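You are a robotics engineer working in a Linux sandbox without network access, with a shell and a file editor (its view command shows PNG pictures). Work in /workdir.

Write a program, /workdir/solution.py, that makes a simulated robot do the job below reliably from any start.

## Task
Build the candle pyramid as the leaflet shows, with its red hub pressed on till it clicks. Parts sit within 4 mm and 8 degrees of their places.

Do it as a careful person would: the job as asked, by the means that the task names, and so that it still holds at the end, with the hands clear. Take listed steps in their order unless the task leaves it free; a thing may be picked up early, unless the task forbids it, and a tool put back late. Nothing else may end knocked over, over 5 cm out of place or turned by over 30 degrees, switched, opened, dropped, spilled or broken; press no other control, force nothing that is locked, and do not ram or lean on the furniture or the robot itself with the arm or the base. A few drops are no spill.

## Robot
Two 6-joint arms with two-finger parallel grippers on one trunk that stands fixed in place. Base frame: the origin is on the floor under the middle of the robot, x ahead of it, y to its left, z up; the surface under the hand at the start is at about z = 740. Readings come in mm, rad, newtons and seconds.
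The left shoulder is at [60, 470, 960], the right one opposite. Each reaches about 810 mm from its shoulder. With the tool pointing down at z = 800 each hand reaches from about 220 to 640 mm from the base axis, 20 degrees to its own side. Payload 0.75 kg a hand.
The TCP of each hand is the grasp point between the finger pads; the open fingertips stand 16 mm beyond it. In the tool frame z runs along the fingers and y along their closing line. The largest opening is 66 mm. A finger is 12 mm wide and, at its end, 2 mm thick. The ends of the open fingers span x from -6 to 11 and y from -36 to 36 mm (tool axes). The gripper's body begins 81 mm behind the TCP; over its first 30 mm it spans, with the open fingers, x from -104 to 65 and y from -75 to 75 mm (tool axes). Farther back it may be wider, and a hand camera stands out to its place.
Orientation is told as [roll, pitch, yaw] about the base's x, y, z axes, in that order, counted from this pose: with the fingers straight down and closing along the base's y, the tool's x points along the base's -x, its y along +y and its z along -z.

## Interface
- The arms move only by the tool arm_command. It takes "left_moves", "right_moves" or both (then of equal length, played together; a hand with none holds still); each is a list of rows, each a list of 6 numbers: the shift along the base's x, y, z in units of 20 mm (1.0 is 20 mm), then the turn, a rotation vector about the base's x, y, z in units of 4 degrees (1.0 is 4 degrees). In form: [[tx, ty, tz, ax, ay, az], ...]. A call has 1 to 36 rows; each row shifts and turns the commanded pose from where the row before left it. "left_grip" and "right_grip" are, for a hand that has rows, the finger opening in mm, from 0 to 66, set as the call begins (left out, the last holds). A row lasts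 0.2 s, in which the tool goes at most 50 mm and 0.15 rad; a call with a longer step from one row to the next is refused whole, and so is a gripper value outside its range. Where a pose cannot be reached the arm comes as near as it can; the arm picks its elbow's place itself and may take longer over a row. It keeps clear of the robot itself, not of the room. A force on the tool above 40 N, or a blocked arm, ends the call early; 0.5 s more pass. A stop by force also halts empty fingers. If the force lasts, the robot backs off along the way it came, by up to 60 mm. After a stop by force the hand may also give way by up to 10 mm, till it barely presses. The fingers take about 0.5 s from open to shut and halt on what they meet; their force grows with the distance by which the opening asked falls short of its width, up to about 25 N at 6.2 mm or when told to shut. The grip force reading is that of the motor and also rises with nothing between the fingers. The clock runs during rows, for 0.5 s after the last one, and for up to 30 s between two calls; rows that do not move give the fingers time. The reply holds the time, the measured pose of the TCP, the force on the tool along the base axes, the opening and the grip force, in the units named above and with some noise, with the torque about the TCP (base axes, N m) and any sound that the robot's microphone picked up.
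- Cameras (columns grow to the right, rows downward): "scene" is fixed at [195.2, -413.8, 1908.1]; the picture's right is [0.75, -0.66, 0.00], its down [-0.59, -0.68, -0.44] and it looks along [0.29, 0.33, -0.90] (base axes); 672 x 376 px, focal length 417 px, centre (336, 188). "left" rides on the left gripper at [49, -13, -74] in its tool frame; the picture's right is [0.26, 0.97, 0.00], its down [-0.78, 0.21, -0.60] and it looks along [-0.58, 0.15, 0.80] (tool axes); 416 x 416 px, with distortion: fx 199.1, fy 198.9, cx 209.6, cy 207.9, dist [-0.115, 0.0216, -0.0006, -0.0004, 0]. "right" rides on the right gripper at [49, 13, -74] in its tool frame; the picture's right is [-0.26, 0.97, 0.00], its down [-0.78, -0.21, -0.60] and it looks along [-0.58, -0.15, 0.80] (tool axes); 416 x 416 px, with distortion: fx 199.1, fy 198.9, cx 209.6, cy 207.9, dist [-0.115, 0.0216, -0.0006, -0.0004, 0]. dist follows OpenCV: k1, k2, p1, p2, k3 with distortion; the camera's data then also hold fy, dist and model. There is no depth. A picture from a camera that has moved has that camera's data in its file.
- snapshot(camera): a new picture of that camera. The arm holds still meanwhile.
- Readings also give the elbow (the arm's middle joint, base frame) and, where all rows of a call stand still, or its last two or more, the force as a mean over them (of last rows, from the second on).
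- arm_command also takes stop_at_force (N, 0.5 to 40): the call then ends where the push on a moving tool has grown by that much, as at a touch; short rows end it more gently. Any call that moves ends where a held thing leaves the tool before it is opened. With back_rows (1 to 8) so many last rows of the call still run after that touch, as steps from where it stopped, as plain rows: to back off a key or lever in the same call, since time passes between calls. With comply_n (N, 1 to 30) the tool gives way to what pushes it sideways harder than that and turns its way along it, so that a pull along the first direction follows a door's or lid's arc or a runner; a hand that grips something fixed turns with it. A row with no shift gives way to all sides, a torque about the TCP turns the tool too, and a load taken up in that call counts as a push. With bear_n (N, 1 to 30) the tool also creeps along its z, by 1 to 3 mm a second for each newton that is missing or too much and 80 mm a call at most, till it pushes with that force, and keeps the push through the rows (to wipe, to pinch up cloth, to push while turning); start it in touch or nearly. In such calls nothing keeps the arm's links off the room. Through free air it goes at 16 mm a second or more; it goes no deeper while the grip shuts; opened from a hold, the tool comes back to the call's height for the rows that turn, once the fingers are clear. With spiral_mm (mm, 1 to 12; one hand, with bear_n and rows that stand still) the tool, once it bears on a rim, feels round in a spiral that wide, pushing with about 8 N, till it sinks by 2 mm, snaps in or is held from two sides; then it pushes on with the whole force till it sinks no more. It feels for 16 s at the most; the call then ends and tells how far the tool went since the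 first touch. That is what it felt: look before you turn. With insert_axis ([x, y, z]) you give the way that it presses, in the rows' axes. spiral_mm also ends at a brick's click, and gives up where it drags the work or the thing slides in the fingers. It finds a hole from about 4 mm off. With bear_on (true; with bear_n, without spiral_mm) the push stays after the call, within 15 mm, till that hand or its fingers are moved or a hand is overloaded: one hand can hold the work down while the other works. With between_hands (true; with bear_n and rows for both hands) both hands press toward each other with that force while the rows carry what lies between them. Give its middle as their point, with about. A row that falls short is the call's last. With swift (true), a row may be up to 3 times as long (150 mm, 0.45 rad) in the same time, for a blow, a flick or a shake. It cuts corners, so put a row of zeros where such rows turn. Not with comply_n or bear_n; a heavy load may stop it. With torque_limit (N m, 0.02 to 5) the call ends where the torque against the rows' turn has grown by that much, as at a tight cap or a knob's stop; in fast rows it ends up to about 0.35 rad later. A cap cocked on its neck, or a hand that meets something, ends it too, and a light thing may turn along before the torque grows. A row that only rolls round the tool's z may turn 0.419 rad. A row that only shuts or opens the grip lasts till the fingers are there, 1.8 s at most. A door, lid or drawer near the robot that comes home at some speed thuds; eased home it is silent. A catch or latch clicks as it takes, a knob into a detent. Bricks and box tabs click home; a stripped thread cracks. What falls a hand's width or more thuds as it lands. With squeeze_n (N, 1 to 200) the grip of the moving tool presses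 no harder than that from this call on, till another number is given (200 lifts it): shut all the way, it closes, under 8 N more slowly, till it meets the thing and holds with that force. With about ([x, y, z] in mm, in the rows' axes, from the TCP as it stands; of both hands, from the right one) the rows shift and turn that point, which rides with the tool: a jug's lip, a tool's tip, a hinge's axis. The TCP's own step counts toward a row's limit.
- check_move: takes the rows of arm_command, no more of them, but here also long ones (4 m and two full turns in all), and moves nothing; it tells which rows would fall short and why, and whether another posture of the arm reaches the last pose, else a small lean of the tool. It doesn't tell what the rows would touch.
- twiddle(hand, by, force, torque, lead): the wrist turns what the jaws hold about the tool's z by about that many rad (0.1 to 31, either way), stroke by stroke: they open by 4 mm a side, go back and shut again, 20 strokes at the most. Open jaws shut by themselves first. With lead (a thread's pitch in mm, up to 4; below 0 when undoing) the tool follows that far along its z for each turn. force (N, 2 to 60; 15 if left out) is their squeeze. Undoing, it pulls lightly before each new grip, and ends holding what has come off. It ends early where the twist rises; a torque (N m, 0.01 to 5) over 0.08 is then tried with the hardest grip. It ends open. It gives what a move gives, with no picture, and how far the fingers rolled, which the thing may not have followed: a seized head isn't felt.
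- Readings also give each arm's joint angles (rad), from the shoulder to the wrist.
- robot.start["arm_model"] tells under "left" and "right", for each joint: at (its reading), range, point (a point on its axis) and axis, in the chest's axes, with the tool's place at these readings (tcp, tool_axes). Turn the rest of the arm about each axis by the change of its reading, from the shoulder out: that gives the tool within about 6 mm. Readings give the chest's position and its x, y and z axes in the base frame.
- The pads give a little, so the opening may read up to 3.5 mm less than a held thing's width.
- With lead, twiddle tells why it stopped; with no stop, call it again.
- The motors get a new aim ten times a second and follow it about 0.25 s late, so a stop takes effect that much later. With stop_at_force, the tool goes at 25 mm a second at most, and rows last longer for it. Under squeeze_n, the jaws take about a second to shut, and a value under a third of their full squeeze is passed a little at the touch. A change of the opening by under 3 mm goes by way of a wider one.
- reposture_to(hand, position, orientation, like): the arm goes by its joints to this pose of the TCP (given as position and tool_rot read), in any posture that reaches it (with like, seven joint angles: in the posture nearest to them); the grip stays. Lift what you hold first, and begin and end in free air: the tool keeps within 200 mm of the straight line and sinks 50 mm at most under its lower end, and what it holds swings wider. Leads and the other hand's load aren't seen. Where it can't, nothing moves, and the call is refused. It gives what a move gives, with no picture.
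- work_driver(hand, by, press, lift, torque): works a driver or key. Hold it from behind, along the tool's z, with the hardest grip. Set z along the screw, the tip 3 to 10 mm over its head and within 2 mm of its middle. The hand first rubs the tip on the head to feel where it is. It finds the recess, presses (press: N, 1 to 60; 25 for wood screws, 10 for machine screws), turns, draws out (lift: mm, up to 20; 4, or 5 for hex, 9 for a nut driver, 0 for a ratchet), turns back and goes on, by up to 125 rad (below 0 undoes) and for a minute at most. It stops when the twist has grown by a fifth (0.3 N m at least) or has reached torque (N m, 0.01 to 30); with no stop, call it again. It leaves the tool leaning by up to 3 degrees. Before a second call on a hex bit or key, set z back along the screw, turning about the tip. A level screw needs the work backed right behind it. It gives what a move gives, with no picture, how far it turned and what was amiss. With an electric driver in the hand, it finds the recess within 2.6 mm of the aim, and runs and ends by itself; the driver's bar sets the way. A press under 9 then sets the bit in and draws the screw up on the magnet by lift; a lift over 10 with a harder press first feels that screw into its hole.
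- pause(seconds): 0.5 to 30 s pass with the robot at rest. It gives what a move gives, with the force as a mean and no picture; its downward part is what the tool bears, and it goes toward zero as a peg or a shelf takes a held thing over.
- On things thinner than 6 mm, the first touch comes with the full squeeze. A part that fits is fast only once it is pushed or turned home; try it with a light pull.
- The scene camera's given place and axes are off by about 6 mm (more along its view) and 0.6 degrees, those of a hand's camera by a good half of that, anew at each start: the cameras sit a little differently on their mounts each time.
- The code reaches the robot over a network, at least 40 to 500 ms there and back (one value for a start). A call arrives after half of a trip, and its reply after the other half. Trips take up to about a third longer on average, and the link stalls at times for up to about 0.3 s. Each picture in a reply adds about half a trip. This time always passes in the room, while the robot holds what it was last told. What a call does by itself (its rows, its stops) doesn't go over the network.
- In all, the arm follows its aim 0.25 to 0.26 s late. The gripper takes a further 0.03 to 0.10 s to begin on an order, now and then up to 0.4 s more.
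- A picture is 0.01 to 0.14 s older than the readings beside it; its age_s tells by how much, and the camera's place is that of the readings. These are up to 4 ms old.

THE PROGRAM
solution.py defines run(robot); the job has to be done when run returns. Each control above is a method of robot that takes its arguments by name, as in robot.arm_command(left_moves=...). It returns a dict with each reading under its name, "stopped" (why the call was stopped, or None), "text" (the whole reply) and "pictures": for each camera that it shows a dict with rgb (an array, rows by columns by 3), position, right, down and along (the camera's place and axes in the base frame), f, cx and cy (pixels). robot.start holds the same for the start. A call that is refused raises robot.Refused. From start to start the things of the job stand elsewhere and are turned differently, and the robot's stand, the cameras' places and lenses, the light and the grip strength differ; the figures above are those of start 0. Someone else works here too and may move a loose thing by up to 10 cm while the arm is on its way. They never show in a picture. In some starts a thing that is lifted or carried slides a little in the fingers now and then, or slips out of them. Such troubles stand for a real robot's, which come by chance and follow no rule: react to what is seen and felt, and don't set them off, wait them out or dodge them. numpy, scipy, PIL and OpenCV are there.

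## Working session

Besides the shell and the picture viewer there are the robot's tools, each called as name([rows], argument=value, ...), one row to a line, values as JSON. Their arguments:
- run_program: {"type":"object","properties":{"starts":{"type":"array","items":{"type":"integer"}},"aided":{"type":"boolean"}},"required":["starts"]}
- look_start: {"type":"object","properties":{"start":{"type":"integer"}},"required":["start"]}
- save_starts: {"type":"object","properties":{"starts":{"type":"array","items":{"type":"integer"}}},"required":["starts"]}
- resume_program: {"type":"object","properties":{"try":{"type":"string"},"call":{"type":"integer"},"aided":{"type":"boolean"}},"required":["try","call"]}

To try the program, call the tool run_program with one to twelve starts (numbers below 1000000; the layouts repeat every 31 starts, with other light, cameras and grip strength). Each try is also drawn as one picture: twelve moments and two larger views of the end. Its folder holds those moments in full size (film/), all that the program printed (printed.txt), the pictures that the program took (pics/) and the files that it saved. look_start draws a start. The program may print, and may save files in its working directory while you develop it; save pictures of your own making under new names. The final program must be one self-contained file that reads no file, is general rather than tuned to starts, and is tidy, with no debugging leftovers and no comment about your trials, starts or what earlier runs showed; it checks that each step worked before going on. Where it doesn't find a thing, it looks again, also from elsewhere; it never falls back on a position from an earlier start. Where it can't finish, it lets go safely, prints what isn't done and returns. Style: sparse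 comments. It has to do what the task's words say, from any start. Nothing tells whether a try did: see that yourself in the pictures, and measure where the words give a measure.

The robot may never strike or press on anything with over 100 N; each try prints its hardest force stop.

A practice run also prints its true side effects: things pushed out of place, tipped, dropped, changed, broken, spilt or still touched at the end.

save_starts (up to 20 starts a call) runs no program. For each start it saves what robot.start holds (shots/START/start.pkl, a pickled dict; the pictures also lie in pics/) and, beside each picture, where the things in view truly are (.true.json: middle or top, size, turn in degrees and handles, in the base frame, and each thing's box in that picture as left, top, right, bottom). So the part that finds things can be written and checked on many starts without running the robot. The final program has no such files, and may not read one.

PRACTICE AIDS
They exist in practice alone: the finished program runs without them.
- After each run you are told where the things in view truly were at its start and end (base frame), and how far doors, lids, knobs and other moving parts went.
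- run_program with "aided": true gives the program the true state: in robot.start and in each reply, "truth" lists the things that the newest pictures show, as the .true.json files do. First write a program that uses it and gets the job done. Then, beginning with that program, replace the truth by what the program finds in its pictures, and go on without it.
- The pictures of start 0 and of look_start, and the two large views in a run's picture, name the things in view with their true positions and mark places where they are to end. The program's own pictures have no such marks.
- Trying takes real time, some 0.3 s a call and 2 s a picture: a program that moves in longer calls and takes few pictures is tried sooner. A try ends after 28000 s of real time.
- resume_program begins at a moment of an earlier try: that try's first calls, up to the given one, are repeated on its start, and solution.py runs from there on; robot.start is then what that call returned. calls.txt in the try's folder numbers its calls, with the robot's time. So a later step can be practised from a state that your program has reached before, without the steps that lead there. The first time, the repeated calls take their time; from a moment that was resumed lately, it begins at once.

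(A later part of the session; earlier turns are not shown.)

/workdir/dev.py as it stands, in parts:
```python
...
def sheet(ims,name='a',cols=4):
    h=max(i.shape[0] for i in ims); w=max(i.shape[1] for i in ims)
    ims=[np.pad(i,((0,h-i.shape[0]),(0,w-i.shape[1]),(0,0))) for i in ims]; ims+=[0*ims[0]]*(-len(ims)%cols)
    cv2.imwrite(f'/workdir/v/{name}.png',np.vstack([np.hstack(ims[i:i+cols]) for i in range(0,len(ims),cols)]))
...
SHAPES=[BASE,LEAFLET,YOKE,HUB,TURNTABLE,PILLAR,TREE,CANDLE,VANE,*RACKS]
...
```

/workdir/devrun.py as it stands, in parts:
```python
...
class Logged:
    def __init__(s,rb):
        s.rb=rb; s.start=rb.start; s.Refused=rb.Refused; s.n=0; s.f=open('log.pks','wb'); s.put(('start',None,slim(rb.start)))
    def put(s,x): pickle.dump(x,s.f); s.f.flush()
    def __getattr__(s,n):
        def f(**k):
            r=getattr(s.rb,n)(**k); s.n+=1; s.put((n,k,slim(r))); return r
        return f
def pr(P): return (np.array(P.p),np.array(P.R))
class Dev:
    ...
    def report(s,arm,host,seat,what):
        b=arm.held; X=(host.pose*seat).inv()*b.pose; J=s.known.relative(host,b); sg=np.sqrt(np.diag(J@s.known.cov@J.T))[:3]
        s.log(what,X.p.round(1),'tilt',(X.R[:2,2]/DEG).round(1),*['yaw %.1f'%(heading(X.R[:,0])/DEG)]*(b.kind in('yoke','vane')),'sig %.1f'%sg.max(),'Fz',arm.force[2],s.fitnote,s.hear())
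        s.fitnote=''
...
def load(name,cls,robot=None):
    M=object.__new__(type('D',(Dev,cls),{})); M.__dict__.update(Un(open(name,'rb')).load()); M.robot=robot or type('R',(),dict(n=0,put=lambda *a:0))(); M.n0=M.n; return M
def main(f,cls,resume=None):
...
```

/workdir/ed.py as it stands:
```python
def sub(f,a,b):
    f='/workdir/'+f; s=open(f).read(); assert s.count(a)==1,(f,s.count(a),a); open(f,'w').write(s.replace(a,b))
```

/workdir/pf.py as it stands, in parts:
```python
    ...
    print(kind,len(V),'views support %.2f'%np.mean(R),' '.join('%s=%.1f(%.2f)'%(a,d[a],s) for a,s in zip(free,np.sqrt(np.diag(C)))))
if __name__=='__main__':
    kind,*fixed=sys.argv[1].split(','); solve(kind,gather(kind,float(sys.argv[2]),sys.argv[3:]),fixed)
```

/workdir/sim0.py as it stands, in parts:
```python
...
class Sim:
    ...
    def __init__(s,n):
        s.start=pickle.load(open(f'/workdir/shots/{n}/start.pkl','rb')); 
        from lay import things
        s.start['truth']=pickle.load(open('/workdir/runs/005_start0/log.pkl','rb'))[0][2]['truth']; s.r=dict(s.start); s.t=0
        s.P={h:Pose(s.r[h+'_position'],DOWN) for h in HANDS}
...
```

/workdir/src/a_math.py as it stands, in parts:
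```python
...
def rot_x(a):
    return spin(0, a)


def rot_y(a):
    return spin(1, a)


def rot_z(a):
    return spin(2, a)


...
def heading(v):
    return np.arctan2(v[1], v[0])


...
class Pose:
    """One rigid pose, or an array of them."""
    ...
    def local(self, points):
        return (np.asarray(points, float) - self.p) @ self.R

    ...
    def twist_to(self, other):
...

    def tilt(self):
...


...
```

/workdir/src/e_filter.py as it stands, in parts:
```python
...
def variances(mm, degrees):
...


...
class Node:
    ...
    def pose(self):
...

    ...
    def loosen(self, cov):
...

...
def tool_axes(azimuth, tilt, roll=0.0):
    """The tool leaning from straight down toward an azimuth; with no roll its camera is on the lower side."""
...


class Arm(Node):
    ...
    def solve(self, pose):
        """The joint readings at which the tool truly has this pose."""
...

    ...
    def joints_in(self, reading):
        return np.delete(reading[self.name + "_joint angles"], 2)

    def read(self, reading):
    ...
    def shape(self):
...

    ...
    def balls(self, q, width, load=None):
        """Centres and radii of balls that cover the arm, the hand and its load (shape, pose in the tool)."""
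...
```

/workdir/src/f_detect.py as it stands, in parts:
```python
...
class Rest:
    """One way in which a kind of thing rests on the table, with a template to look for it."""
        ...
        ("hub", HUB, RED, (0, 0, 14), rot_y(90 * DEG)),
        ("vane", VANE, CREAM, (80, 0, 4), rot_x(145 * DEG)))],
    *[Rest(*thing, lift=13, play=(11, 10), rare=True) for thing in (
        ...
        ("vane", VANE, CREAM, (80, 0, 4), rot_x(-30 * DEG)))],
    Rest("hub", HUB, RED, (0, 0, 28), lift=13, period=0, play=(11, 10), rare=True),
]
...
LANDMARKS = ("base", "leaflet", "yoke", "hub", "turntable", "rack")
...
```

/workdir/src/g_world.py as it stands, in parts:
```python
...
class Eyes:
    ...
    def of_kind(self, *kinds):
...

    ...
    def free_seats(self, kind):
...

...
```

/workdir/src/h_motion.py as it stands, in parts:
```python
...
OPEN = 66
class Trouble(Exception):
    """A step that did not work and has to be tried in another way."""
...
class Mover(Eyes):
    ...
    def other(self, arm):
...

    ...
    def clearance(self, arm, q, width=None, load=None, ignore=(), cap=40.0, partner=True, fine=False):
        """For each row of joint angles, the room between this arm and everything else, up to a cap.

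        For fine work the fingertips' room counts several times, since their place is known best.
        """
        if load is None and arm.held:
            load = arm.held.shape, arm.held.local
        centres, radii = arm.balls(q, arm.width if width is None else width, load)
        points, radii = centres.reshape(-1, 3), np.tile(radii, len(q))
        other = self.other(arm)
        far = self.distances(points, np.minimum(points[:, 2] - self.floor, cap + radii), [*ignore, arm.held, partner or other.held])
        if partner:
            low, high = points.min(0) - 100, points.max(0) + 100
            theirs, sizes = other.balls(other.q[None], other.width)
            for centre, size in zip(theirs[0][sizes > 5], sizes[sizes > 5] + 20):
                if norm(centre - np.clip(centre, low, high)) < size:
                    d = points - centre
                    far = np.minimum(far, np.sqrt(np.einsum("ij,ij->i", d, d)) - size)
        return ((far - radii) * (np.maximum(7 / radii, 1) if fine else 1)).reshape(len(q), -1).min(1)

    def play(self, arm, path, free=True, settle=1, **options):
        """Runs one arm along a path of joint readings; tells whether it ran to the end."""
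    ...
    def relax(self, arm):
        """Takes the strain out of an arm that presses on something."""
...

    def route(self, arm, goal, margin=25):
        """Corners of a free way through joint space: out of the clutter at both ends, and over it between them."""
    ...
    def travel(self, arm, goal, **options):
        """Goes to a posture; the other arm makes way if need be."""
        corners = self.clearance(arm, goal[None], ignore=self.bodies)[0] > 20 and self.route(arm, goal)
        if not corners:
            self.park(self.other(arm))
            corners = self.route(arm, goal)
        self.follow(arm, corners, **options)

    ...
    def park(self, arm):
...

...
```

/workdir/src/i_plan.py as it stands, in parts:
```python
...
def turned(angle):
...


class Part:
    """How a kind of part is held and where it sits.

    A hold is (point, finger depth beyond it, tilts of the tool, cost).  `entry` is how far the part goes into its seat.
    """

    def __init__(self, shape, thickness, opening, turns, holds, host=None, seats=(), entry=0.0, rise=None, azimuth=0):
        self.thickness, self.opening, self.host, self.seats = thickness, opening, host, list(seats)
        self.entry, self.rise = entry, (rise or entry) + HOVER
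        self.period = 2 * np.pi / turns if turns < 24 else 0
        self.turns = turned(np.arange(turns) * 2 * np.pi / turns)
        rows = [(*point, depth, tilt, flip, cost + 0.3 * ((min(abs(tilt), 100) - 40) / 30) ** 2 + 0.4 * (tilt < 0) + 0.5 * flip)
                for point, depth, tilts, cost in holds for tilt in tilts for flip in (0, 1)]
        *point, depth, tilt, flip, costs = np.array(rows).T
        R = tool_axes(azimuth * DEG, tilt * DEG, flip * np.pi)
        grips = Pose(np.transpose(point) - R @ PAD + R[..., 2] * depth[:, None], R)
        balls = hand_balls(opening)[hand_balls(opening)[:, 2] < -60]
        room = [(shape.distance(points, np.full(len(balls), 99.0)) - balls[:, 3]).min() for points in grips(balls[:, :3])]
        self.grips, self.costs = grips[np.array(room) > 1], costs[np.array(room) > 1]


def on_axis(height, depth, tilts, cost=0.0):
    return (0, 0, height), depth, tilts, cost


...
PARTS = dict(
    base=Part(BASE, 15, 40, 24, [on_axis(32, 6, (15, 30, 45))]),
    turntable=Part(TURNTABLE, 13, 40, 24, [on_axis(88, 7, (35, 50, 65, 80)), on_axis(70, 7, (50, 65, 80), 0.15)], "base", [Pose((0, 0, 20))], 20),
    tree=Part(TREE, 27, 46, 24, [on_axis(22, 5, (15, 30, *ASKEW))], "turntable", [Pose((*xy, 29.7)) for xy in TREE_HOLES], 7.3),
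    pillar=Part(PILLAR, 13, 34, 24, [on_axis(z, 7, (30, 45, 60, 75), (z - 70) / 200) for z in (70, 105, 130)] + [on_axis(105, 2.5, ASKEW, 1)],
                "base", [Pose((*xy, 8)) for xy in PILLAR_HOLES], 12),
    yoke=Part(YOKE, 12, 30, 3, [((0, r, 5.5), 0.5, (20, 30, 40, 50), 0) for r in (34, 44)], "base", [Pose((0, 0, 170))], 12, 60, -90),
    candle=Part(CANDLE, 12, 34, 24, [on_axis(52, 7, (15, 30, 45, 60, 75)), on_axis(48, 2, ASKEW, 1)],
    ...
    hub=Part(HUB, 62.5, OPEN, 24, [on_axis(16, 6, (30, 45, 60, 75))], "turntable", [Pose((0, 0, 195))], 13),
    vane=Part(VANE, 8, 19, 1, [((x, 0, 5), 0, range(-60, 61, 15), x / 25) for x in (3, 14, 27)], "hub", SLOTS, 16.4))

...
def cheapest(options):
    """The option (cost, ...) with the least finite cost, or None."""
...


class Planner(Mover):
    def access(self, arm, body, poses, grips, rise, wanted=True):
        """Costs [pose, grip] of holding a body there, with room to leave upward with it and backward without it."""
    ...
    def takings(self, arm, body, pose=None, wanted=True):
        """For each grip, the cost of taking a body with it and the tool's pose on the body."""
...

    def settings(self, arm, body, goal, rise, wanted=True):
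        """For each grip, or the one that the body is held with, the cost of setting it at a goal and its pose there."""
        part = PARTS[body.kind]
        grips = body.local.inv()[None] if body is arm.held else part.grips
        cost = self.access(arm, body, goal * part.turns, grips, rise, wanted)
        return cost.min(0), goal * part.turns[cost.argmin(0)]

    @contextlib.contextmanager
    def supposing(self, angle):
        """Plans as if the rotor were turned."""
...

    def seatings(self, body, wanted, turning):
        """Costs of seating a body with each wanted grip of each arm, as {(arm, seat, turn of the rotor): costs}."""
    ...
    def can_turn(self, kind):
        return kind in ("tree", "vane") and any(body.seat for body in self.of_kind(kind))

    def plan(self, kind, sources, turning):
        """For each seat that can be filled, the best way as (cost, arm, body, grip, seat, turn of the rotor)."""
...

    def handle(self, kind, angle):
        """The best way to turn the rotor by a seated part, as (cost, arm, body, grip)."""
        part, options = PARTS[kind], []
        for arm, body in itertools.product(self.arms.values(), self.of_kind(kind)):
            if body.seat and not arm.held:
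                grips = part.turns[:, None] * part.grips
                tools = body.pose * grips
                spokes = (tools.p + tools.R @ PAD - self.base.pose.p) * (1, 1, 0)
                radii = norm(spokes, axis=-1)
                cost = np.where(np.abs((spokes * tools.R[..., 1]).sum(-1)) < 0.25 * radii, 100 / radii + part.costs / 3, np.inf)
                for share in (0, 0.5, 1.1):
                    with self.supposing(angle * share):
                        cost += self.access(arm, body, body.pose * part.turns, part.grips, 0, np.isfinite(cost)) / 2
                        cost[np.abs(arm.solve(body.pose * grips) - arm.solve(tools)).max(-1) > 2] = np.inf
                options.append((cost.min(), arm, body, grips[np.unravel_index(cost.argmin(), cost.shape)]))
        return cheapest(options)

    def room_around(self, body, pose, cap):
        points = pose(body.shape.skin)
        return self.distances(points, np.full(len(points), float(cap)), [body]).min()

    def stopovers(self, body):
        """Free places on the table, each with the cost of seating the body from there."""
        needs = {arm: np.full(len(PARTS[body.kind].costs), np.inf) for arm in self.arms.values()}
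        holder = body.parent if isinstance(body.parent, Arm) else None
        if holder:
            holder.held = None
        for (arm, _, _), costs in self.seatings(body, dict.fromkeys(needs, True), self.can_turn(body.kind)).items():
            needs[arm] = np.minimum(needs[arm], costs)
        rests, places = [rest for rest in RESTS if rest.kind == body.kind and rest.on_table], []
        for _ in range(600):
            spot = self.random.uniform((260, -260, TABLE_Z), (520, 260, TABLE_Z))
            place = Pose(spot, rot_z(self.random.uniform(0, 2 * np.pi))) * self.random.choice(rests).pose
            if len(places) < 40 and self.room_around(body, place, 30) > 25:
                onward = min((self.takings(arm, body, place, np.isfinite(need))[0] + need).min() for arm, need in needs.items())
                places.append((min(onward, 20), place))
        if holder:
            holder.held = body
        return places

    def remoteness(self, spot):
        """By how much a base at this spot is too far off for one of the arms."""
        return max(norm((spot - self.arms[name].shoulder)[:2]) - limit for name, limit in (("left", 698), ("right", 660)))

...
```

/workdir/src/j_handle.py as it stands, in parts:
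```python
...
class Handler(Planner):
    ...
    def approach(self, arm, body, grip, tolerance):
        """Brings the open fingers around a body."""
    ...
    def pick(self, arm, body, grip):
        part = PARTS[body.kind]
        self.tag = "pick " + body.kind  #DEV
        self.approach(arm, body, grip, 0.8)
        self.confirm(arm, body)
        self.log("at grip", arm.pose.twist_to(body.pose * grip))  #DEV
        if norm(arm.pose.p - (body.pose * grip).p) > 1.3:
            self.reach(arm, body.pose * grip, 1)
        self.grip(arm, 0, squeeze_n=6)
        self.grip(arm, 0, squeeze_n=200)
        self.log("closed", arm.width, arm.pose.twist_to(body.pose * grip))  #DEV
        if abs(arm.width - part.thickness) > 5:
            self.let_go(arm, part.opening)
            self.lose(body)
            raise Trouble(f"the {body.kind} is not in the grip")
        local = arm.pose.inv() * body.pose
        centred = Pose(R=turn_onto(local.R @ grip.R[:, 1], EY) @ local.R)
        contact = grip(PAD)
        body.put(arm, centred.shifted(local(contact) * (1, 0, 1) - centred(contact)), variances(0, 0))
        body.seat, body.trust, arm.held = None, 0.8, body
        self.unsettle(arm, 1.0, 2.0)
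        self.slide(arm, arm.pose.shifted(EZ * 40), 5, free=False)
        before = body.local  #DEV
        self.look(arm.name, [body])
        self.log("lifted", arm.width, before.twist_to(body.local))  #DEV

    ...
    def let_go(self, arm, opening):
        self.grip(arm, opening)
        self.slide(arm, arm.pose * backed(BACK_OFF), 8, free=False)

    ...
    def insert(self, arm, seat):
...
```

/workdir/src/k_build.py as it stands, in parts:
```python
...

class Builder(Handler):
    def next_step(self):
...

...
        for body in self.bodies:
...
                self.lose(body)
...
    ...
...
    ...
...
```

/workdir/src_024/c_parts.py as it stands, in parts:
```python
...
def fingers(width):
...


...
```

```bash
        return next((kind for kind in STEPS if self.free_seats(kind)), None)

    def audit(self):
        """Takes back the parts that have left their seats or sit badly."""
        for body in self.bodies:
            if body.seat and body.trust < 0:
                self.lose(body)
            elif body.seat and body.kind in ("tree", "candle", "vane") and body.failures < 3:
                if norm(body.seat.local(body.local.p) * (0.7, 0.7, 1)) > 3.5 or body.local.tilt() > 9 * DEG:
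                    self.log("sits badly", body.kind, body.seat.local(body.local.p), body.local.tilt() / DEG)  #DEV
                    body.seat = None
                    body.failures += 1

    def find(self, bodies):
        """Makes sure that the base and at least one of these bodies are known."""
        needed = [body for body in [self.base, *bodies] if body.lost]
        if needed:
            self.thorough = True
            self.search(needed, 4 if any(not body.lost for body in bodies) and not self.base.lost else 12)
        if self.base.lost or all(body.lost for body in bodies):
            raise Trouble("not found")

    def move_base(self):
        """Brings a base that stands too far off for one arm to a free place between both."""
        places = self.base_sites()
        options = []
        for arm in self.arms.values():
            costs, grips = self.takings(arm, self.base)
            for cost, place in places[:6]:
                total = cost + costs + self.settings(arm, self.base, place, 30, np.isfinite(costs))[0]
                options.append((total.min(), arm, grips[total.argmin()]))
        best = cheapest(options)
        if best:
            self.pick(best[1], self.base, best[2])
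            self.put_down(best[1], places)
        return bool(best)

    def stage(self, sources):
        """Takes up a part that no arm can seat from where it is; it will be put down in a better place."""
        options = []
        for body in sources[:2]:
            places = sorted(self.stopovers(body), key=lambda place: place[0])[:12]
            for arm in self.arms.values():
                costs, grips = self.takings(arm, body)
                for cost, place in places:
                    total = cost + costs + self.settings(arm, body, place, 30, np.isfinite(costs))[0]
                    options.append((total.min(), arm, body, grips[total.argmin()]))
        best = cheapest(options)
        if not best:
            raise Trouble("out of reach")
        self.pick(*best[1:])

    def deliver(self, arm):
        """Seats the held part, or else turns the rotor for it or puts it down."""
        body = arm.held
        if body is self.base:
            return self.put_down(arm, [(cost, Pose(place.p, turn_onto(place.R[:, 2], EZ) @ place.R)) for cost, place in self.base_sites()])
        self.find([body])
        best = None
        if body.kind == self.next_step() and self.setbacks % 4 < 3:
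            for turning in {False, self.can_turn(body.kind)}:
                best = best or cheapest((costs[0], seat, angle) for (_, seat, angle), costs in self.seatings(body, {arm: True}, turning).items())
        if not best:
            self.put_down(arm, self.stopovers(body))
        elif best[2]:
            self.turn_rotor(body.kind, best[2])
        else:
            self.insert(arm, best[1])

    def advance(self, kind):
        """One piece of work toward seating the next part of this kind."""
        self.find([body for body in self.of_kind(kind) if not body.seat])
        if kind != self.next_step():
            return
        if kind == "turntable" and self.remoteness(self.base.pose.p) > 0 and self.base.failures < 2:
            self.base.failures += 1
            if self.move_base():
                return
        loose = [body for body in self.of_kind(kind) if not body.seat and not body.lost]
        # A seat beyond one arm's reach can be filled by the other arm from a seat that both reach.
        seated = [body for body in self.of_kind(kind) if body.seat and kind in ("pillar", "candle") and body not in self.passed_on]
        plans = self.plan(kind, loose + seated, False) if loose else []
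        if loose and self.can_turn(kind) and not any(plan[0] < 2.2 for plan in plans):
            plans = self.plan(kind, loose, True)
        self.log(kind, [(round(float(p[0]), 2), p[1].name, round(p[5] / DEG)) for p in plans])  #DEV
        if not plans:
            return self.stage(loose)
        _, arm, body, grip, seat, angle = (min if kind in ROTOR else max)(plans, key=lambda plan: plan[0])
        if angle:
            return self.turn_rotor(kind, angle)
        if body.seat:
            self.passed_on.append(body)
        self.log("take", body.pose.p.round(), body.pose.tilt() / DEG, "grip", grip(PAD).round(), np.arccos(-grip.R[2, 2]) / DEG)  #DEV
        body.failures += 1
        self.pick(arm, body, grip)
        self.insert(arm, seat)
        body.failures -= 1

    def withdraw(self):
        """Gets both hands clear after something went wrong."""
        self.floor = TABLE_Z
        for arm in self.arms.values():
            with contextlib.suppress(Trouble, self.robot.Refused):
                self.relax(arm)
            with contextlib.suppress(Trouble, self.robot.Refused):
                if self.clearance(arm, arm.q[None])[0] < 20:
                    if arm.held:
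                        self.slide(arm, arm.pose.shifted(EZ * PARTS[arm.held.kind].rise), 5, free=False)
                    else:
                        self.let_go(arm, max(arm.width, 19))

    def review(self):
        """Looks at the whole pyramid from both sides."""
        for arm in self.arms.values():
            self.park(arm)
        for arm in self.arms.values():
            self.view(arm, self.base.pose((0, 0, 130)), 290, 30 * DEG)
            self.look(arm.name)
            self.park(arm)

    def build(self):
        self.passed_on, self.setbacks = [], 0
        record, rounds, reviewed = 0, 0, False
        with contextlib.suppress(Trouble, self.robot.Refused):
            self.survey()
        while rounds < 16:
            self.checkpoint()  #DEV
            self.audit()
            holder = next((arm for arm in self.arms.values() if arm.held), None)
            kind, seated = self.next_step(), sum(bool(body.seat) for body in self.bodies)
            if seated > record:
                record, rounds, self.setbacks = seated, 0, 0
            rounds += 1
            self.unrest = min(0.4 * self.setbacks, 1.5)
            try:
                if holder:
                    self.deliver(holder)
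                elif kind:
                    reviewed = False
                    self.advance(kind)
                elif reviewed:
                    return
                else:
                    self.review()
                    reviewed = True
            except (Trouble, self.robot.Refused) as trouble:
                print(f"{kind or 'last look'}: {trouble}; trying again")
                self.setbacks += 1
                self.withdraw()

    def finish(self):
        """Puts down what is still held, clears the hands and tells how far the job got."""
        for arm in self.arms.values():
            for _ in range(3):
                with contextlib.suppress(Trouble, self.robot.Refused):
                    if arm.held:
                        self.put_down(arm, self.base_sites() if arm.held is self.base else self.stopovers(arm.held))
                    self.park(arm)
        missing = [f"{len(self.free_seats(kind))} x {kind}" for kind in STEPS if self.free_seats(kind)]
        print("Not in place: " + ", ".join(missing) if missing else "The pyramid is built.")


def run(robot):
    builder = Builder(robot)
    builder.build()
    builder.finish()
E
python - <<'E'
from devrun import *
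for k,p in PARTS.items(): print(k,len(p.costs),' '.join('%d/%d%s'%(g(PAD)[2 if k not in('vane','yoke') else 0],round(np.arctan2(g.R[0,2]-g.R[1,2],-g.R[2,2])/DEG),'f' if g.R[1,1]-g.R[0,1]*(-1)<0 else '') for g in (p.grips[i] for i in range(len(p.costs)))))
for r in RESTS: print(r.kind,r.pose.p.round(1),r.top.round(),r.rare)
E
```

```text
base 6 26/15 26/15f 26/30 26/30f 27/45 27/45f
turntable 13 82/35 83/50 83/50f 85/65 85/65f 86/80 86/80f 65/50 65/50f 67/65 67/65f 68/80 68/80f
tree 16 17/15 17/15f 17/30 17/30f 18/45 18/45f 19/60 19/60f 20/75 20/75f 22/90 22/90f 24/115 24/115f 25/135 25/135f
pillar 35 63/30 65/45 65/45f 66/60 66/60f 68/75 68/75f 98/30 98/30f 100/45 100/45f 101/60 101/60f 103/75 103/75f 123/30 123/30f 125/45 125/45f 126/60 126/60f 128/75 128/75f 103/45 103/45f 103/60 103/60f 104/75 104/75f 105/90 105/90f 106/115 106/115f 106/135 106/135f
yoke 16 0/20 0/20f 0/30 0/30f 0/40 0/40f 0/50 0/50f 0/20 0/20f 0/30 0/30f 0/40 0/40f 0/50 0/50f
candle 22 45/15 45/15f 45/30 45/30f 47/45 47/45f 48/60 48/60f 50/75 50/75f 46/45 46/45f 47/60 47/60f 47/75 47/75f 48/90 48/90f 48/115 48/115f 49/135 49/135f
hub 8 10/30 10/30f 11/45 11/45f 13/60 13/60f 14/75 14/75f
vane 48 3/-45 3/-30 3/-30f 3/-15 3/-15f 3/0 3/0f 3/15 3/15f 3/30 3/30f 3/45 3/45f 3/60 3/60f 14/-45 14/-30 14/-30f 14/-15 14/-15f 14/0 14/0f 14/15 14/15f 14/30 14/30f 14/45 14/45f 14/60 14/60f 27/-60 27/-60f 27/-45 27/-45f 27/-30 27/-30f 27/-15 27/-15f 27/0 27/0f 27/15 27/15f 27/30 27/30f 27/45 27/45f 27/60 27/60f
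base [ -0. -45.   0.] 780.0 False
leaflet [-10.   -0.    1.5] 999.0 False
yoke [ -0. -10.   0.] 750.0 False
hub [-0. -0.  0.] 768.0 False
turntable [-15.  -0.   0.] 948.0 False
turntable [-15.6 -20.    1.3] 930.0 False
rack [ -0. -12.   0.] 766.0 False
rack [ -0. -12.   0.] 756.0 False
rack [ -0. -12.   0.] 764.0 False
pillar [-0. -0. 14.] 928.0 False
tree [-0. -0.  0.] 804.0 False
tree [-29.2  -0.   19. ] 769.0 False
candle [-0. -0.  4.] 819.0 False
vane [-79.5  -2.3  15.6] 766.0 False
vane [-80.1  -0.   23.5] 778.0 False
turntable [-35.5  -0.   60.4] 843.0 True
pillar [-60.  -0.   8.] 756.0 True
candle [-37.  -0.   7.] 754.0 True
hub [-14.  -0.  32.] 804.0 True
vane [-80.    2.3  10. ] 765.0 True
turntable [-35.5  -0.   73.4] 856.0 True
pillar [-60.  -0.  21.] 769.0 True
candle [-37.  -0.  20.] 767.0 True
hub [-14.  -0.  45.] 817.0 True
vane [-80.    2.3  23. ] 778.0 True
tree [-29.2  -0.   32. ] 782.0 True
yoke [ -0. -10.  13.] 763.0 True
vane [-80.   -2.   28.7] 779.0 True
hub [-0. -0. 13.] 781.0 True
```

```bash
cd /workdir; python - <<'E'
from ed import sub
sub('src/h_motion.py','''        corners = self.clearance(arm, goal[None], ignore=self.bodies)[0] > 20 and self.route(arm, goal)
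        if not corners:
            self.park(self.other(arm))
''','''        other = self.other(arm)
        (mine,), sizes = arm.balls(goal[None], OPEN)
        (theirs,), their_sizes = other.balls(other.q[None], OPEN)
        corners = (norm(mine[:, None] - theirs, axis=2) - sizes[:, None] - their_sizes).min() > 70 and self.route(arm, goal)
        if not corners:
            self.park(other)
''')
sub('src/k_build.py','''            self.thorough = True
            self.search(needed, 4 if any(not body.lost for body in bodies) and not self.base.lost else 12)
        if self.base.lost or all(body.lost for body in bodies):
            raise Trouble("not found")
''','''            self.thorough = True
            for arm in self.arms.values():
                self.park(arm)
            self.discover(self.look("scene"), LANDMARKS)
            self.search(needed, 3 if any(not body.lost for body in bodies) and not self.base.lost else 12)
        if self.base.lost or all(body.lost for body in bodies) and self.free_seats(bodies[0].kind):
            self.setbacks += 2
            raise Trouble("not found")
''')
sub('src/k_build.py','self.setbacks % 4 < 3','self.setbacks % 3 < 2')
sub('src/k_build.py','while rounds < 16:','while rounds < 20 and self.setbacks < 9:')
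sub('src/f_detect.py','''    Rest("hub", HUB, RED, (0, 0, 28), lift=13''','''    Rest("candle", CANDLE, RED, (0, 0, 45), period=0, rare=True),
    Rest("hub", HUB, RED, (0, 0, 28), lift=13''')
sub('devrun.py','''r=getattr(s.rb,n)(**k); s.n+=1;''','''r=getattr(s.rb,n)(**k); s.n+=1; s.truth=r.get('truth') or s.truth;''')
sub('devrun.py','''s.rb=rb; s.start=rb.start;''','''s.rb=rb; s.truth=None; s.start=rb.start;''')
sub('devrun.py','''        s.log(what,X.p.round(1),''','''        T=getattr(s.robot,'truth',None) or []; T=T.get('things',[]) if isinstance(T,dict) else T
        def off(b):
            c=b.pose(b.shape.centre); d=[np.array(t['centre'])-c for t in T if b.kind in t['name'].split()[-1]]
            return min(d,key=norm) if d else None
        g,g0=off(b),off(s.base)
        if g is not None and g0 is not None and 2.2<norm(g-g0)<40: what+=' OFF%s'%(g-g0).round(0)
        s.log(what,X.p.round(1),''')
E
cat > stab.py <<'E'
from dev import *
P=VANE.corners; vol=[(44.2*8.6*9.2,(16.4,0,4.6)),(8.8*5.9*16.4,(0,0,-8.2)),(77*28*2.5,(79,0,4.8))]
com=sum(v*np.array(c) for v,c in vol)/sum(v for v,c in vol); print(com)
H=ConvexHull(P); seen=[]
for tri,e in zip(H.simplices,H.equations):
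    n=e[:3]; h=-(n@com+e[3]); f=com+n*h; A=P[tri]; w=np.linalg.lstsq(np.vstack([A.T,np.ones(3)]),np.append(f,1),rcond=None)[0]
    if w.min()>-0.02: print('down',n.round(2),'h %.1f'%h,'roll %.0f pitch %.0f'%(np.arctan2(-n[1],-n[2])/DEG,np.arcsin(n[0])/DEG),w.round(2))
E
python stab.py
cat > fake.py <<'E'
"fake.py layouts...: the whole job with a perfect kinematic robot and no pictures"
from devrun import *
import types
class Fake:
    class Refused(Exception): pass
    def __init__(s,start): s.start=start; s.n=0; s.t=0; s.r=dict(start,stopped=None,text=''); s.truth=None
    def put(s,x): pass
    def arm_command(s,**k):
        s.n+=1; M=s.M
        for h in HANDS:
            if h+'_moves' in k:
                a=M.arms[h]; s.t+=.2*len(k[h+'_moves'])+.9; assert len(k[h+'_moves'])<=36
                q=a.aim-a.sag-a.way*a.friction if np.abs(k[h+'_moves']).any() else a.q
                s.r[h+'_joint angles']=np.insert(q,2,0)
                if h+'_grip' in k: s.r[h+'_width']=k[h+'_grip'] or PARTS[M.want_kind].thickness
        s.r['heard']='snap' if M.want_kind=='hub' and M.tag.startswith('set') and M.heard_ok() else None; s.r['time']=s.t
        return dict(s.r)
class Sim(Dev,Builder):
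    want_kind=None; tag=''; pics=0
    def heard_ok(s): b=s.of_kind('hub')[0]; return s.rotor.pose.local(b.pose.p)[2]<196
    def pick(s,arm,body,grip): s.want_kind=body.kind; s.ops.append(arm.name[0].upper()+body.kind[:2]); super().pick(arm,body,grip)
    def turn_rotor(s,k,a): s.ops.append('T%d'%round(a/DEG)); super().turn_rotor(k,a)
    def put_down(s,a,p): s.ops.append('down'); super().put_down(a,p)
    def look(s,*a): s.pics+=1; return types.SimpleNamespace(fits={})
    def discover(s,*a): pass
    def survey(s):
        for a in s.arms.values(): s.park(a)
    def search(s,*a): pass
    def checkpoint(s): pass
    def report(s,*a): pass
    def hear(s): return ''
    def log(s,*a):
        if V: Dev.log(s,*a)
def world(n):
    S=pickle.load(open(f'/workdir/shots/{n}/start.pkl','rb')); rb=Fake(S); M=Sim(rb); rb.M=M; M.ops=[]
    f=f'/workdir/shots/{n}/world.pkl'
    for b,(k,sh,x) in zip(M.bodies,pickle.load(open(f,'rb'))):
        if sh is not None: b.shape=SHAPES[sh]; b.local=Pose(*x); b.trust=.8
    return M
V=os.environ.get('V')
if __name__=='__main__':
    for n in sys.argv[1:]:
        M=world(n); t=time.process_time(); b0=M.base.pose.p
        try: M.build(); M.finish()
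        except Exception: traceback.print_exc()
        print(n,' '.join(M.ops),'| base moved %d calls %d pics %d t %d cpu %d'%(norm(M.base.pose.p-b0),M.robot.n,M.pics,M.robot.t,time.process_time()-t),flush=True)
E
cat > mkworld.py <<'E'
from devrun import *
def save(n,M): pickle.dump([(b.kind,None if b.lost else SHAPES.index(b.shape),pr(b.pose)) for b in M.bodies],open(f'/workdir/shots/{n}/world.pkl','wb'))
for run in sys.argv[1:]:
    f=min(glob.glob(f'runs/{run}/ck_*.pkl'),key=lambda f:int(f.split('_')[-1][:-4])); M=load(f,Builder); save(int(run.split('start')[1])%31,M); print(run,[b.kind for b in M.bodies if b.lost])
E
python mkworld.py 024_start0 024_start2 024_start24; V=1 python fake.py 0 | cut -c1-160 | grep -v "at grip\|closed\|lifted" | tail -70
```

```text
[49.61  0.    3.59]
down [-0.11  0.99 -0.09] h 10.8 roll -85 pitch -6 [0.32 0.18 0.5 ]
down [ 0.   -0.51 -0.86] h 18.7 roll 30 pitch 0 [0.48 0.35 0.17]
down [-0.    0.91 -0.42] h 11.1 roll -65 pitch -0 [0.4  0.13 0.47]
down [ 0.17  0.57 -0.81] h 10.3 roll -35 pitch 10 [0.38 0.56 0.07]
down [ 0.07 -0.57  0.82] h 6.3 roll 145 pitch 4 [0.84 0.08 0.09]
down [-1.   -0.   -0.08] h 55.4 roll 0 pitch -85 [0.05 0.46 0.49]
down [-1. -0. -0.] h 55.3 roll 0 pitch -90 [0.39 0.11 0.5 ]
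down [ 1.  0. -0.] h 60.7 roll -0 pitch 90 [0.1  0.48 0.42]
024_start0 []
024_start2 ['tree']
024_start24 ['tree', 'vane', 'vane']
2 turntable [(0.81, 'right', 0)]
2 take [ 565. -473.  739.] 25.13 grip [ 4.  1. 82.] 35.0
17 sits turntable after 1 [ 0.  0. -3.] 0.0 0.4
17 tree [(0.95, 'left', 0), (1.02, 'left', 0), (1.06, 'right', 0)]
17 take [379. 162. 740.] 0.02 grip [-3. -2. 18.] 45.0
33 sits tree after 1 [ 0.02 -0.2   0.51] 0.03 0.4
33 tree [(1.05, 'left', 0), (1.06, 'right', 0)]
33 take [290.  74. 740.] 0.11 grip [ 3.  2. 18.] 45.0
50 sits tree after 1 [-0.07 -0.19  0.5 ] 0.03 0.4
50 tree [(2.29, 'left', -80)]
58 turned left -21.0 [  0.  -0.   0.  -0.   0. -21.]
58 tree [(2.2, 'left', -60)]
tree: the rotor is out of reach; trying again
60 tree [(2.34, 'left', -80)]
tree: the rotor is out of reach; trying again
62 tree [(2.91, 'left', -120)]
tree: the rotor is out of reach; trying again
64 tree [(2.49, 'left', -100)]
tree: the rotor is out of reach; trying again
66 tree [(2.99, 'left', -60)]
tree: the rotor is out of reach; trying again
68 tree [(2.98, 'left', -100)]
tree: the rotor is out of reach; trying again
70 tree [(3.07, 'left', -100)]
tree: the rotor is out of reach; trying again
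72 tree [(2.84, 'left', -60)]
tree: the rotor is out of reach; trying again
74 tree [(2.61, 'left', -100)]
tree: the rotor is out of reach; trying again
Not in place: 1 x tree, 3 x pillar, 1 x yoke, 3 x candle, 1 x hub, 6 x vane
0 Rtu Ltr Ltr T-80 T-60 T-80 T-120 T-100 T-60 T-100 T-100 T-60 T-100 | base moved 0 calls 78 pics 41 t 191 cpu 14
```

```bash
cd /workdir; python - <<'E'
from ed import sub
s=open('src/i_plan.py').read()
a=s.index('    def handle('); b=s.index('    def room_around')
s=s[:a]+'''    def handle(self, angle):
        """The best way to turn the rotor, by its column or later by a vane, as (cost, arm, body, grip)."""
        options = []
        for arm, body in itertools.product(self.arms.values(), [vane for vane in self.of_kind("vane") if vane.seat] or [self.rotor]):
            if not arm.held:
                part = PARTS[body.kind]
                grips = part.turns[:, None] * part.grips
                cost = part.costs - grips.p[..., 0] * (body.kind == "vane") / 12
                for share in (0, 0.5, 1.1):
                    start = arm.solve(body.pose * grips)
                    with self.supposing(angle * share):
                        cost = cost + self.access(arm, body, body.pose * part.turns, part.grips, 0, np.isfinite(cost)) / 2
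                        cost[np.abs(arm.solve(body.pose * grips) - start).max(-1) > 2.2] = np.inf
                options.append((cost.min(), arm, body, grips[np.unravel_index(cost.argmin(), cost.shape)]))
        return cheapest(options)

'''+s[b:]
open('src/i_plan.py','w').write(s)
sub('src/i_plan.py','''return kind in ("tree", "vane") and any(body.seat for body in self.of_kind(kind))''','''return kind == "tree" or kind == "vane" and len(self.free_seats(kind)) < len(SLOTS)''')
s=open('src/j_handle.py').read()
a=s.index('    def turn_rotor(')
s=s[:a]+'''    def turn_rotor(self, angle):
        """Turns the rotor with a light grip on its column, or with a seated vane lying loosely between the fingers."""
        self.tag = "turn"  #DEV
        for step in np.clip(angle, -80 * DEG, 80 * DEG) * vec(1, 0.75, 0.5, 0.3):
            best = self.handle(step)
            if best:
                break
        else:
            raise Trouble("the rotor is out of reach")
        _, arm, body, grip = best
        part, before = PARTS[body.kind], self.rotor.local
        self.park(self.other(arm))
        self.approach(arm, body, grip, 1.5)
        if body is self.rotor:
            self.grip(arm, 0, squeeze_n=5)
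        else:
            self.grip(arm, part.thickness + 6)
        angles = np.linspace(0, step + np.sign(step) * 3 * DEG, int(abs(step) / DEG / 3) + 3)[1:]
        self.play(arm, arm.solve(self.base.pose * turned(angles) * self.base.pose.inv() * body.pose * grip), free=False, settle=3)
        self.rotor.local = turned(step) * self.rotor.local
        self.rotor.loosen(variances(0.2, (0.7, 0.7, 5)))
        self.base.loosen(variances((1, 1, 0), (0, 0, 0.5)))
        self.relax(arm)
        self.let_go(arm, part.opening)
        self.look(arm.name)
        self.log("turned", arm.name, step / DEG, before.twist_to(self.rotor.local))  #DEV
'''
open('src/j_handle.py','w').write(s)
sub('src/j_handle.py','''        self.grip(arm, opening)
''','''        self.grip(arm, opening, squeeze_n=200)
''')
sub('src/k_build.py','self.turn_rotor(body.kind, best[2])','self.turn_rotor(best[2])')
sub('src/k_build.py','self.turn_rotor(kind, angle)','self.turn_rotor(angle)')
sub('fake.py',"def turn_rotor(s,k,a): s.ops.append('T%d'%round(a/DEG)); super().turn_rotor(k,a)","def turn_rotor(s,a): s.ops.append('T%d'%round(a/DEG)); s.want_kind='turntable'; super().turn_rotor(a)")
sub('src/f_detect.py','''        ("vane", VANE, CREAM, (80, 0, 4), rot_x(145 * DEG)))],''','''        ("vane", VANE, CREAM, (80, 0, 4), rot_x(30 * DEG)),
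        ("vane", VANE, CREAM, (80, 0, 4), rot_x(-75 * DEG)),
        ("vane", VANE, CREAM, (80, 0, 4), rot_y(4 * DEG) @ rot_x(145 * DEG)))],''')
E
V=1 python fake.py 0 | cut -c1-160 | grep -v "at grip\|closed\|lifted\|sits" | tail -60
```

```text
2 turntable [(0.81, 'right', 0)]
2 take [ 565. -473.  739.] 25.13 grip [ 4.  1. 82.] 35.0
17 tree [(0.95, 'left', 0), (1.02, 'left', 0), (1.06, 'right', 0)]
17 take [379. 162. 740.] 0.02 grip [-3. -2. 18.] 45.0
33 tree [(1.05, 'left', 0), (1.06, 'right', 0)]
33 take [290.  74. 740.] 0.11 grip [ 3.  2. 18.] 45.0
50 tree [(2.29, 'left', -80)]
59 turned left -80.0 [  0.    -0.01   0.    -0.     0.   -80.  ]
59 tree [(1.55, 'left', 0)]
59 take [345. 296. 739.] 0.23 grip [-2. -2. 18.] 30.0
74 pillar [(1.23, 'right', 0), (0.98, 'right', 0), (0.81, 'right', 0)]
74 take [ 523. -307.  754.] 0.05 grip [  1.  -5. 100.] 45.0
92 pillar [(0.99, 'right', 0), (0.82, 'right', 0)]
92 take [ 513. -263.  754.] 0.09 grip [-0. -5. 65.] 45.0
109 pillar [(0.84, 'right', 0)]
109 take [ 502. -219.  754.] 0.1 grip [-1. -3. 64.] 30.0
125 yoke [(1.0, 'right', 0)]
125 take [ 347. -223.  740.] 0.11 grip [ 0. 44.  5.] 30.0
146 candle [(0.87, 'left', 0), (0.91, 'left', 0)]
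146 take [323. 428. 744.] 0.24 grip [ 2. -2. 46.] 30.0
162 candle [(4.07, 'right', 0), (0.87, 'left', 0)]
162 take [405.  -5. 760.] 0.1 grip [ 5. -1. 47.] 45.0
179 candle [(0.87, 'left', 0), (0.91, 'left', 0)]
179 take [319. 383. 745.] 0.28 grip [ 1. -3. 46.] 30.0
194 candle [(0.86, 'left', 0)]
194 take [316. 338. 745.] 0.61 grip [ 4. -2. 47.] 45.0
209 hub [(0.92, 'right', 0)]
209 take [ 349. -345.  740.] 0.23 grip [-0. -4. 12.] 45.0
227 vane [(1.65, 'left', 0), (1.31, 'left', 0), (1.15, 'left', 0), (1.82, 'left', 0)]
227 take [530. 448. 756.] 38.67 grip [3. 0. 5.] 45.0
244 vane [(1.65, 'left', 0), (2.29, 'left', 0), (1.82, 'left', 0)]
244 take [456. 366. 766.] 2.38 grip [3. 0. 5.] 30.0
261 vane [(2.29, 'left', 0), (1.93, 'left', 0)]
261 take [456. 265. 766.] 2.67 grip [3. 0. 5.] 30.0
278 vane [(2.71, 'left', 80), (2.5, 'left', 0), (2.64, 'left', -60)]
278 take [456. 214. 766.] 3.1 grip [14.  0.  5.] 45.0
296 vane [(3.01, 'left', -60), (3.07, 'left', 80)]
305 turned left -60.0 [ -0.  -0.   0.   0.   0. -60.]
305 vane [(2.35, 'left', 0), (2.77, 'left', 0)]
305 take [394. 295. 756.] 36.18 grip [3. 0. 5.] 30.0
322 vane []
vane: out of reach; trying again
324 vane []
vane: out of reach; trying again
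326 vane []
vane: out of reach; trying again
328 vane []
vane: out of reach; trying again
330 vane []
vane: out of reach; trying again
332 vane []
vane: out of reach; trying again
334 vane []
vane: out of reach; trying again
336 vane []
vane: out of reach; trying again
338 vane []
vane: out of reach; trying again
Not in place: 1 x vane
0 Rtu Ltr Ltr T-80 Ltr Rpi Rpi Rpi Ryo Lca Rca Lca Lca Rhu Lva Lva Lva Lva T-60 Lva | base moved 0 calls 342 pics 260 t 939 cpu 40
```

```bash
cd /workdir; cat > t37.py <<'E'
from fake import *
for n in sys.argv[1:]:
    M=world(n); M.survey()
    for b in M.of_kind('vane','tree'):
        if not b.lost:
            c=[M.takings(a,b)[0] for a in M.arms.values()]
            if b.kind=='vane' or min(c[0].min(),c[1].min())>9: print(n,b.kind,b.pose.p.round(),'yaw %d tilt %d'%(heading(b.pose.R[:,0])/DEG,b.pose.tilt()/DEG),[(int(np.isfinite(x).sum()),round(float(x.min()),1)) for x in c])
E
python t37.py 0 2 24; python - <<'E'
from fake import *
M=world(0); sheet([plan([(b.shape,b.pose) for b in M.bodies if not b.lost])],cols=1)
E
```

```text
0 vane [394. 295. 756.] yaw 78 tilt 36 [(0, inf), (0, inf)]
0 vane [456. 265. 766.] yaw 0 tilt 2 [(34, 0.7), (0, inf)]
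0 vane [530. 448. 756.] yaw -12 tilt 38 [(27, 0.5), (0, inf)]
0 vane [456. 366. 766.] yaw 0 tilt 2 [(17, 0.7), (0, inf)]
0 vane [638. 190. 756.] yaw -92 tilt 37 [(0, inf), (0, inf)]
0 vane [456. 214. 766.] yaw 0 tilt 3 [(34, 0.7), (0, inf)]
2 vane [527. 377. 756.] yaw 92 tilt 36 [(8, 1.3), (0, inf)]
2 vane [634. 141. 756.] yaw -111 tilt 37 [(0, inf), (0, inf)]
2 vane [426. 111. 765.] yaw -2 tilt 1 [(33, 0.6), (0, inf)]
2 vane [430. 212. 765.] yaw -2 tilt 1 [(35, 0.7), (0, inf)]
2 vane [351. 387. 756.] yaw 93 tilt 36 [(23, 1.0), (0, inf)]
2 vane [433. 262. 766.] yaw -2 tilt 1 [(30, 0.7), (0, inf)]
24 vane [487. 221. 757.] yaw -22 tilt 35 [(14, 0.7), (0, inf)]
24 vane [448. 513. 756.] yaw 16 tilt 36 [(39, 0.5), (0, inf)]
24 vane [365. 380. 764.] yaw 0 tilt 1 [(24, 0.9), (0, inf)]
24 vane [366. 331. 766.] yaw 0 tilt 0 [(34, 0.9), (0, inf)]
```

View /workdir/v/a.png

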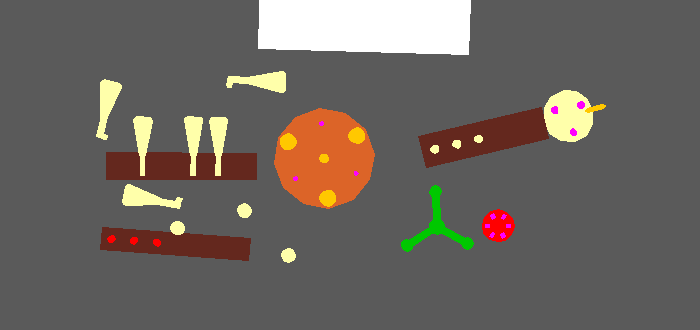

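```bash
cd /workdir; python - <<'E'
from ed import sub
sub('src/i_plan.py','''    A hold is (point, finger depth beyond it, tilts of the tool, cost).  `entry` is how far the part goes into its seat.
''','''    A hold is (point, finger depth beyond it, tilts of the tool, cost, roll about x).  Rolled holds are too rough for
    seating a part and only serve to shift it.  `entry` is how far the part goes into its seat.
''')
sub('src/i_plan.py','''        rows = [(*point, depth, tilt, flip, cost + 0.3 * ((min(abs(tilt), 100) - 40) / 30) ** 2 + 0.4 * (tilt < 0) + 0.5 * flip)
                for point, depth, tilts, cost in holds for tilt in tilts for flip in (0, 1)]
        *point, depth, tilt, flip, costs = np.array(rows).T
        R = tool_axes(azimuth * DEG, tilt * DEG, flip * np.pi)
''','''        rows = [(*point, depth, tilt, flip, roll, cost + 0.3 * ((min(abs(tilt), 100) - 40) / 30) ** 2 + 0.4 * (tilt < 0) + 0.5 * flip)
                for point, depth, tilts, cost, roll in holds for tilt in tilts for flip in (0, 1)]
        *point, depth, tilt, flip, roll, costs = np.array(rows).T
        R = rot_x(roll * DEG) @ tool_axes(azimuth * DEG, tilt * DEG, flip * np.pi)
''')
sub('src/i_plan.py','return (0, 0, height), depth, tilts, cost','return (0, 0, height), depth, tilts, cost, 0')
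sub('src/i_plan.py','(20, 30, 40, 50), 0) for r','(20, 30, 40, 50), 0, 0) for r')
sub('src/i_plan.py','''    vane=Part(VANE, 8, 19, 1, [((x, 0, 5), 0, range(-60, 61, 15), x / 25) for x in (3, 14, 27)], "hub", SLOTS, 16.4))''',
'''    vane=Part(VANE, 8, 19, 1, [((x, 0, 5), 0, range(-60, 61, 15), x / 25, 0) for x in (3, 14, 27)]
              + [((23, 0, 4.6), 3, range(-50, 51, 25), 1, roll) for roll in (-165, -145, -120, -30, 20, 40, 60, 75)], "hub", SLOTS, 16.4))''')
sub('src/i_plan.py','''    def settings(self, arm, body, goal, rise, wanted=True):
        """For each grip, or the one that the body is held with, the cost of setting it at a goal and its pose there."""
        part = PARTS[body.kind]
        grips = body.local.inv()[None] if body is arm.held else part.grips
''','''    def settings(self, arm, body, goal, rise, wanted=True):
        """For each grip, or the one that the body is held with, the cost of setting it at a goal and its pose there."""
        part = PARTS[body.kind]
        grips = body.local.inv()[None] if body is arm.held else part.grips
        if goal.p[2] > TABLE_Z + 100:
            wanted = wanted & (np.abs(grips.R[:, 2, 1]) < 0.25) & (grips.R[:, 2, 2] < 0.3)
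''')
sub('src/i_plan.py','''                cost = part.costs - grips.p[..., 0] * (body.kind == "vane") / 12
''','''                cost = np.where(np.abs(grips.R[..., 2, 1]) < 0.1, part.costs - (body.kind == "vane") * grips.p[..., 0] / 12, np.inf)
''')
sub('src/j_handle.py','if abs(arm.width - part.thickness) > 5:','if not -4 < arm.width - part.thickness < 6.5:')
E
python fake.py 0 2 24
```

```text
vane: out of reach; trying again
vane: out of reach; trying again
vane: out of reach; trying again
vane: no place on the table; trying again
vane: no place on the table; trying again
vane: no place on the table; trying again
The pyramid is built.
0 Rtu Ltr Ltr T-80 Ltr Rpi Rpi Rpi Ryo Lca Rca Lca Lca Rhu Lva Lva Lva Lva T-60 Lva Lva down down down down T-80 T-40 T40 Rva | base moved 0 calls 397 pics 291 t 1108 cpu 39
tree: not found; trying again
tree: not found; trying again
tree: not found; trying again
Not in place: 1 x tree, 3 x pillar, 1 x yoke, 3 x candle, 1 x hub, 6 x vane
2 Rtu Ltr Ltr | base moved 0 calls 59 pics 43 t 161 cpu 2
tree: not found; trying again
tree: not found; trying again
tree: not found; trying again
Not in place: 1 x tree, 3 x pillar, 1 x yoke, 3 x candle, 1 x hub, 6 x vane
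24 Rtu Ltr Ltr | base moved 0 calls 60 pics 43 t 168 cpu 3
```

```bash
cd /workdir; python - <<'E'
from ed import sub
s=open('src/i_plan.py').read()
a=s.index('    def stopovers('); b=s.index('    def remoteness')
s=s[:a]+'''    def stopovers(self, arm):
        """Free places on the table for what an arm holds, each with the cost of seating it from there."""
        body, places = arm.held, []
        rests = [rest.pose for rest in RESTS if rest.kind == body.kind and rest.on_table]
        as_held = Pose(-EZ * (body.shape.corners @ body.pose.R[2]).min(), body.pose.R)
        for k in range(900):
            spot = Pose(self.random.uniform((260, -260, TABLE_Z), (520, 300, TABLE_Z)), rot_z(self.random.uniform(0, 2 * np.pi)))
            place = spot * (self.random.choice(rests) if k < 800 else as_held)
            if len(places) < (50 if k < 800 else 1) and self.room_around(body, place, 30) > 25:
                places += [place] * bool(np.isfinite(self.settings(arm, body, place, 30)[0][0]))
        arm.held = None
        needs = dict.fromkeys(self.arms.values(), np.full(len(PARTS[body.kind].costs), np.inf))
        for (taker, _, _), costs in self.seatings(body, dict.fromkeys(needs, True), self.can_turn(body.kind)).items():
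            needs[taker] = np.minimum(needs[taker], costs)
        onward = [min((self.takings(taker, body, place, np.isfinite(need))[0] + need).min() for taker, need in needs.items()) for place in places]
        arm.held = body
        return list(zip(np.minimum(onward, 20), places))

'''+s[b:]
open('src/i_plan.py','w').write(s)
s=open('src/k_build.py').read()
a=s.index('        options = []\n        for body in sources[:2]'); b=s.index('        if not best:\n            raise Trouble("out of reach")')
s=s[:a]+'''        best = cheapest((costs.min() + 0.5 * body.failures, arm, body, grips[costs.argmin()])
                        for arm in self.arms.values() for body in sources for costs, grips in [self.takings(arm, body)])
'''+s[b:]
open('src/k_build.py','w').write(s)
sub('src/k_build.py','''        self.pick(*best[1:])
''','''        _, arm, body, grip = best
        body.failures += 1
        self.pick(arm, body, grip)
''')
sub('src/k_build.py','self.put_down(arm, self.stopovers(body))','self.put_down(arm, self.stopovers(arm))')
sub('src/k_build.py','self.stopovers(arm.held))','self.stopovers(arm))')
sub('src/k_build.py','''        if loose and self.can_turn(kind) and not any(plan[0] < 2.2 for plan in plans):''','''        if loose and self.can_turn(kind) and not any(plan[0] < 2 or self.just_turned for plan in plans):''')
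sub('src/k_build.py','''        if angle:
            return self.turn_rotor(angle)
''','''        self.just_turned = bool(angle)
        if angle:
            return self.turn_rotor(angle)
''')
sub('src/k_build.py','''        self.passed_on, self.setbacks = [], 0
''','')
sub('src/k_build.py','''class Builder(Handler):
''','''class Builder(Handler):
    def __init__(self, robot):
        super().__init__(robot)
        self.passed_on, self.setbacks, self.just_turned = [], 0, False

''')
E
python fake.py 0
cat > solution.py <<'E'
import sys; sys.path.insert(0,'/workdir')
from devrun import *
def job(M):
    M.survey(); M.checkpoint()
run=main(job,Builder)
E
```

```text
vane: no free way; trying again
vane: no free way; trying again
vane: no free way; trying again
vane: no free way; trying again
vane: no free way; trying again
vane: no free way; trying again
vane: no free way; trying again
vane: no free way; trying again
vane: no free way; trying again
Not in place: 1 x vane
0 Rtu Ltr Ltr T-80 Ltr Rpi Rpi Rpi Ryo Lca Rca Lca Lca Rhu Lva Lva Lva Lva T-60 Lva Lva down down down down down down down down down down down down | base moved 0 calls 349 pics 264 t 963 cpu 79
```

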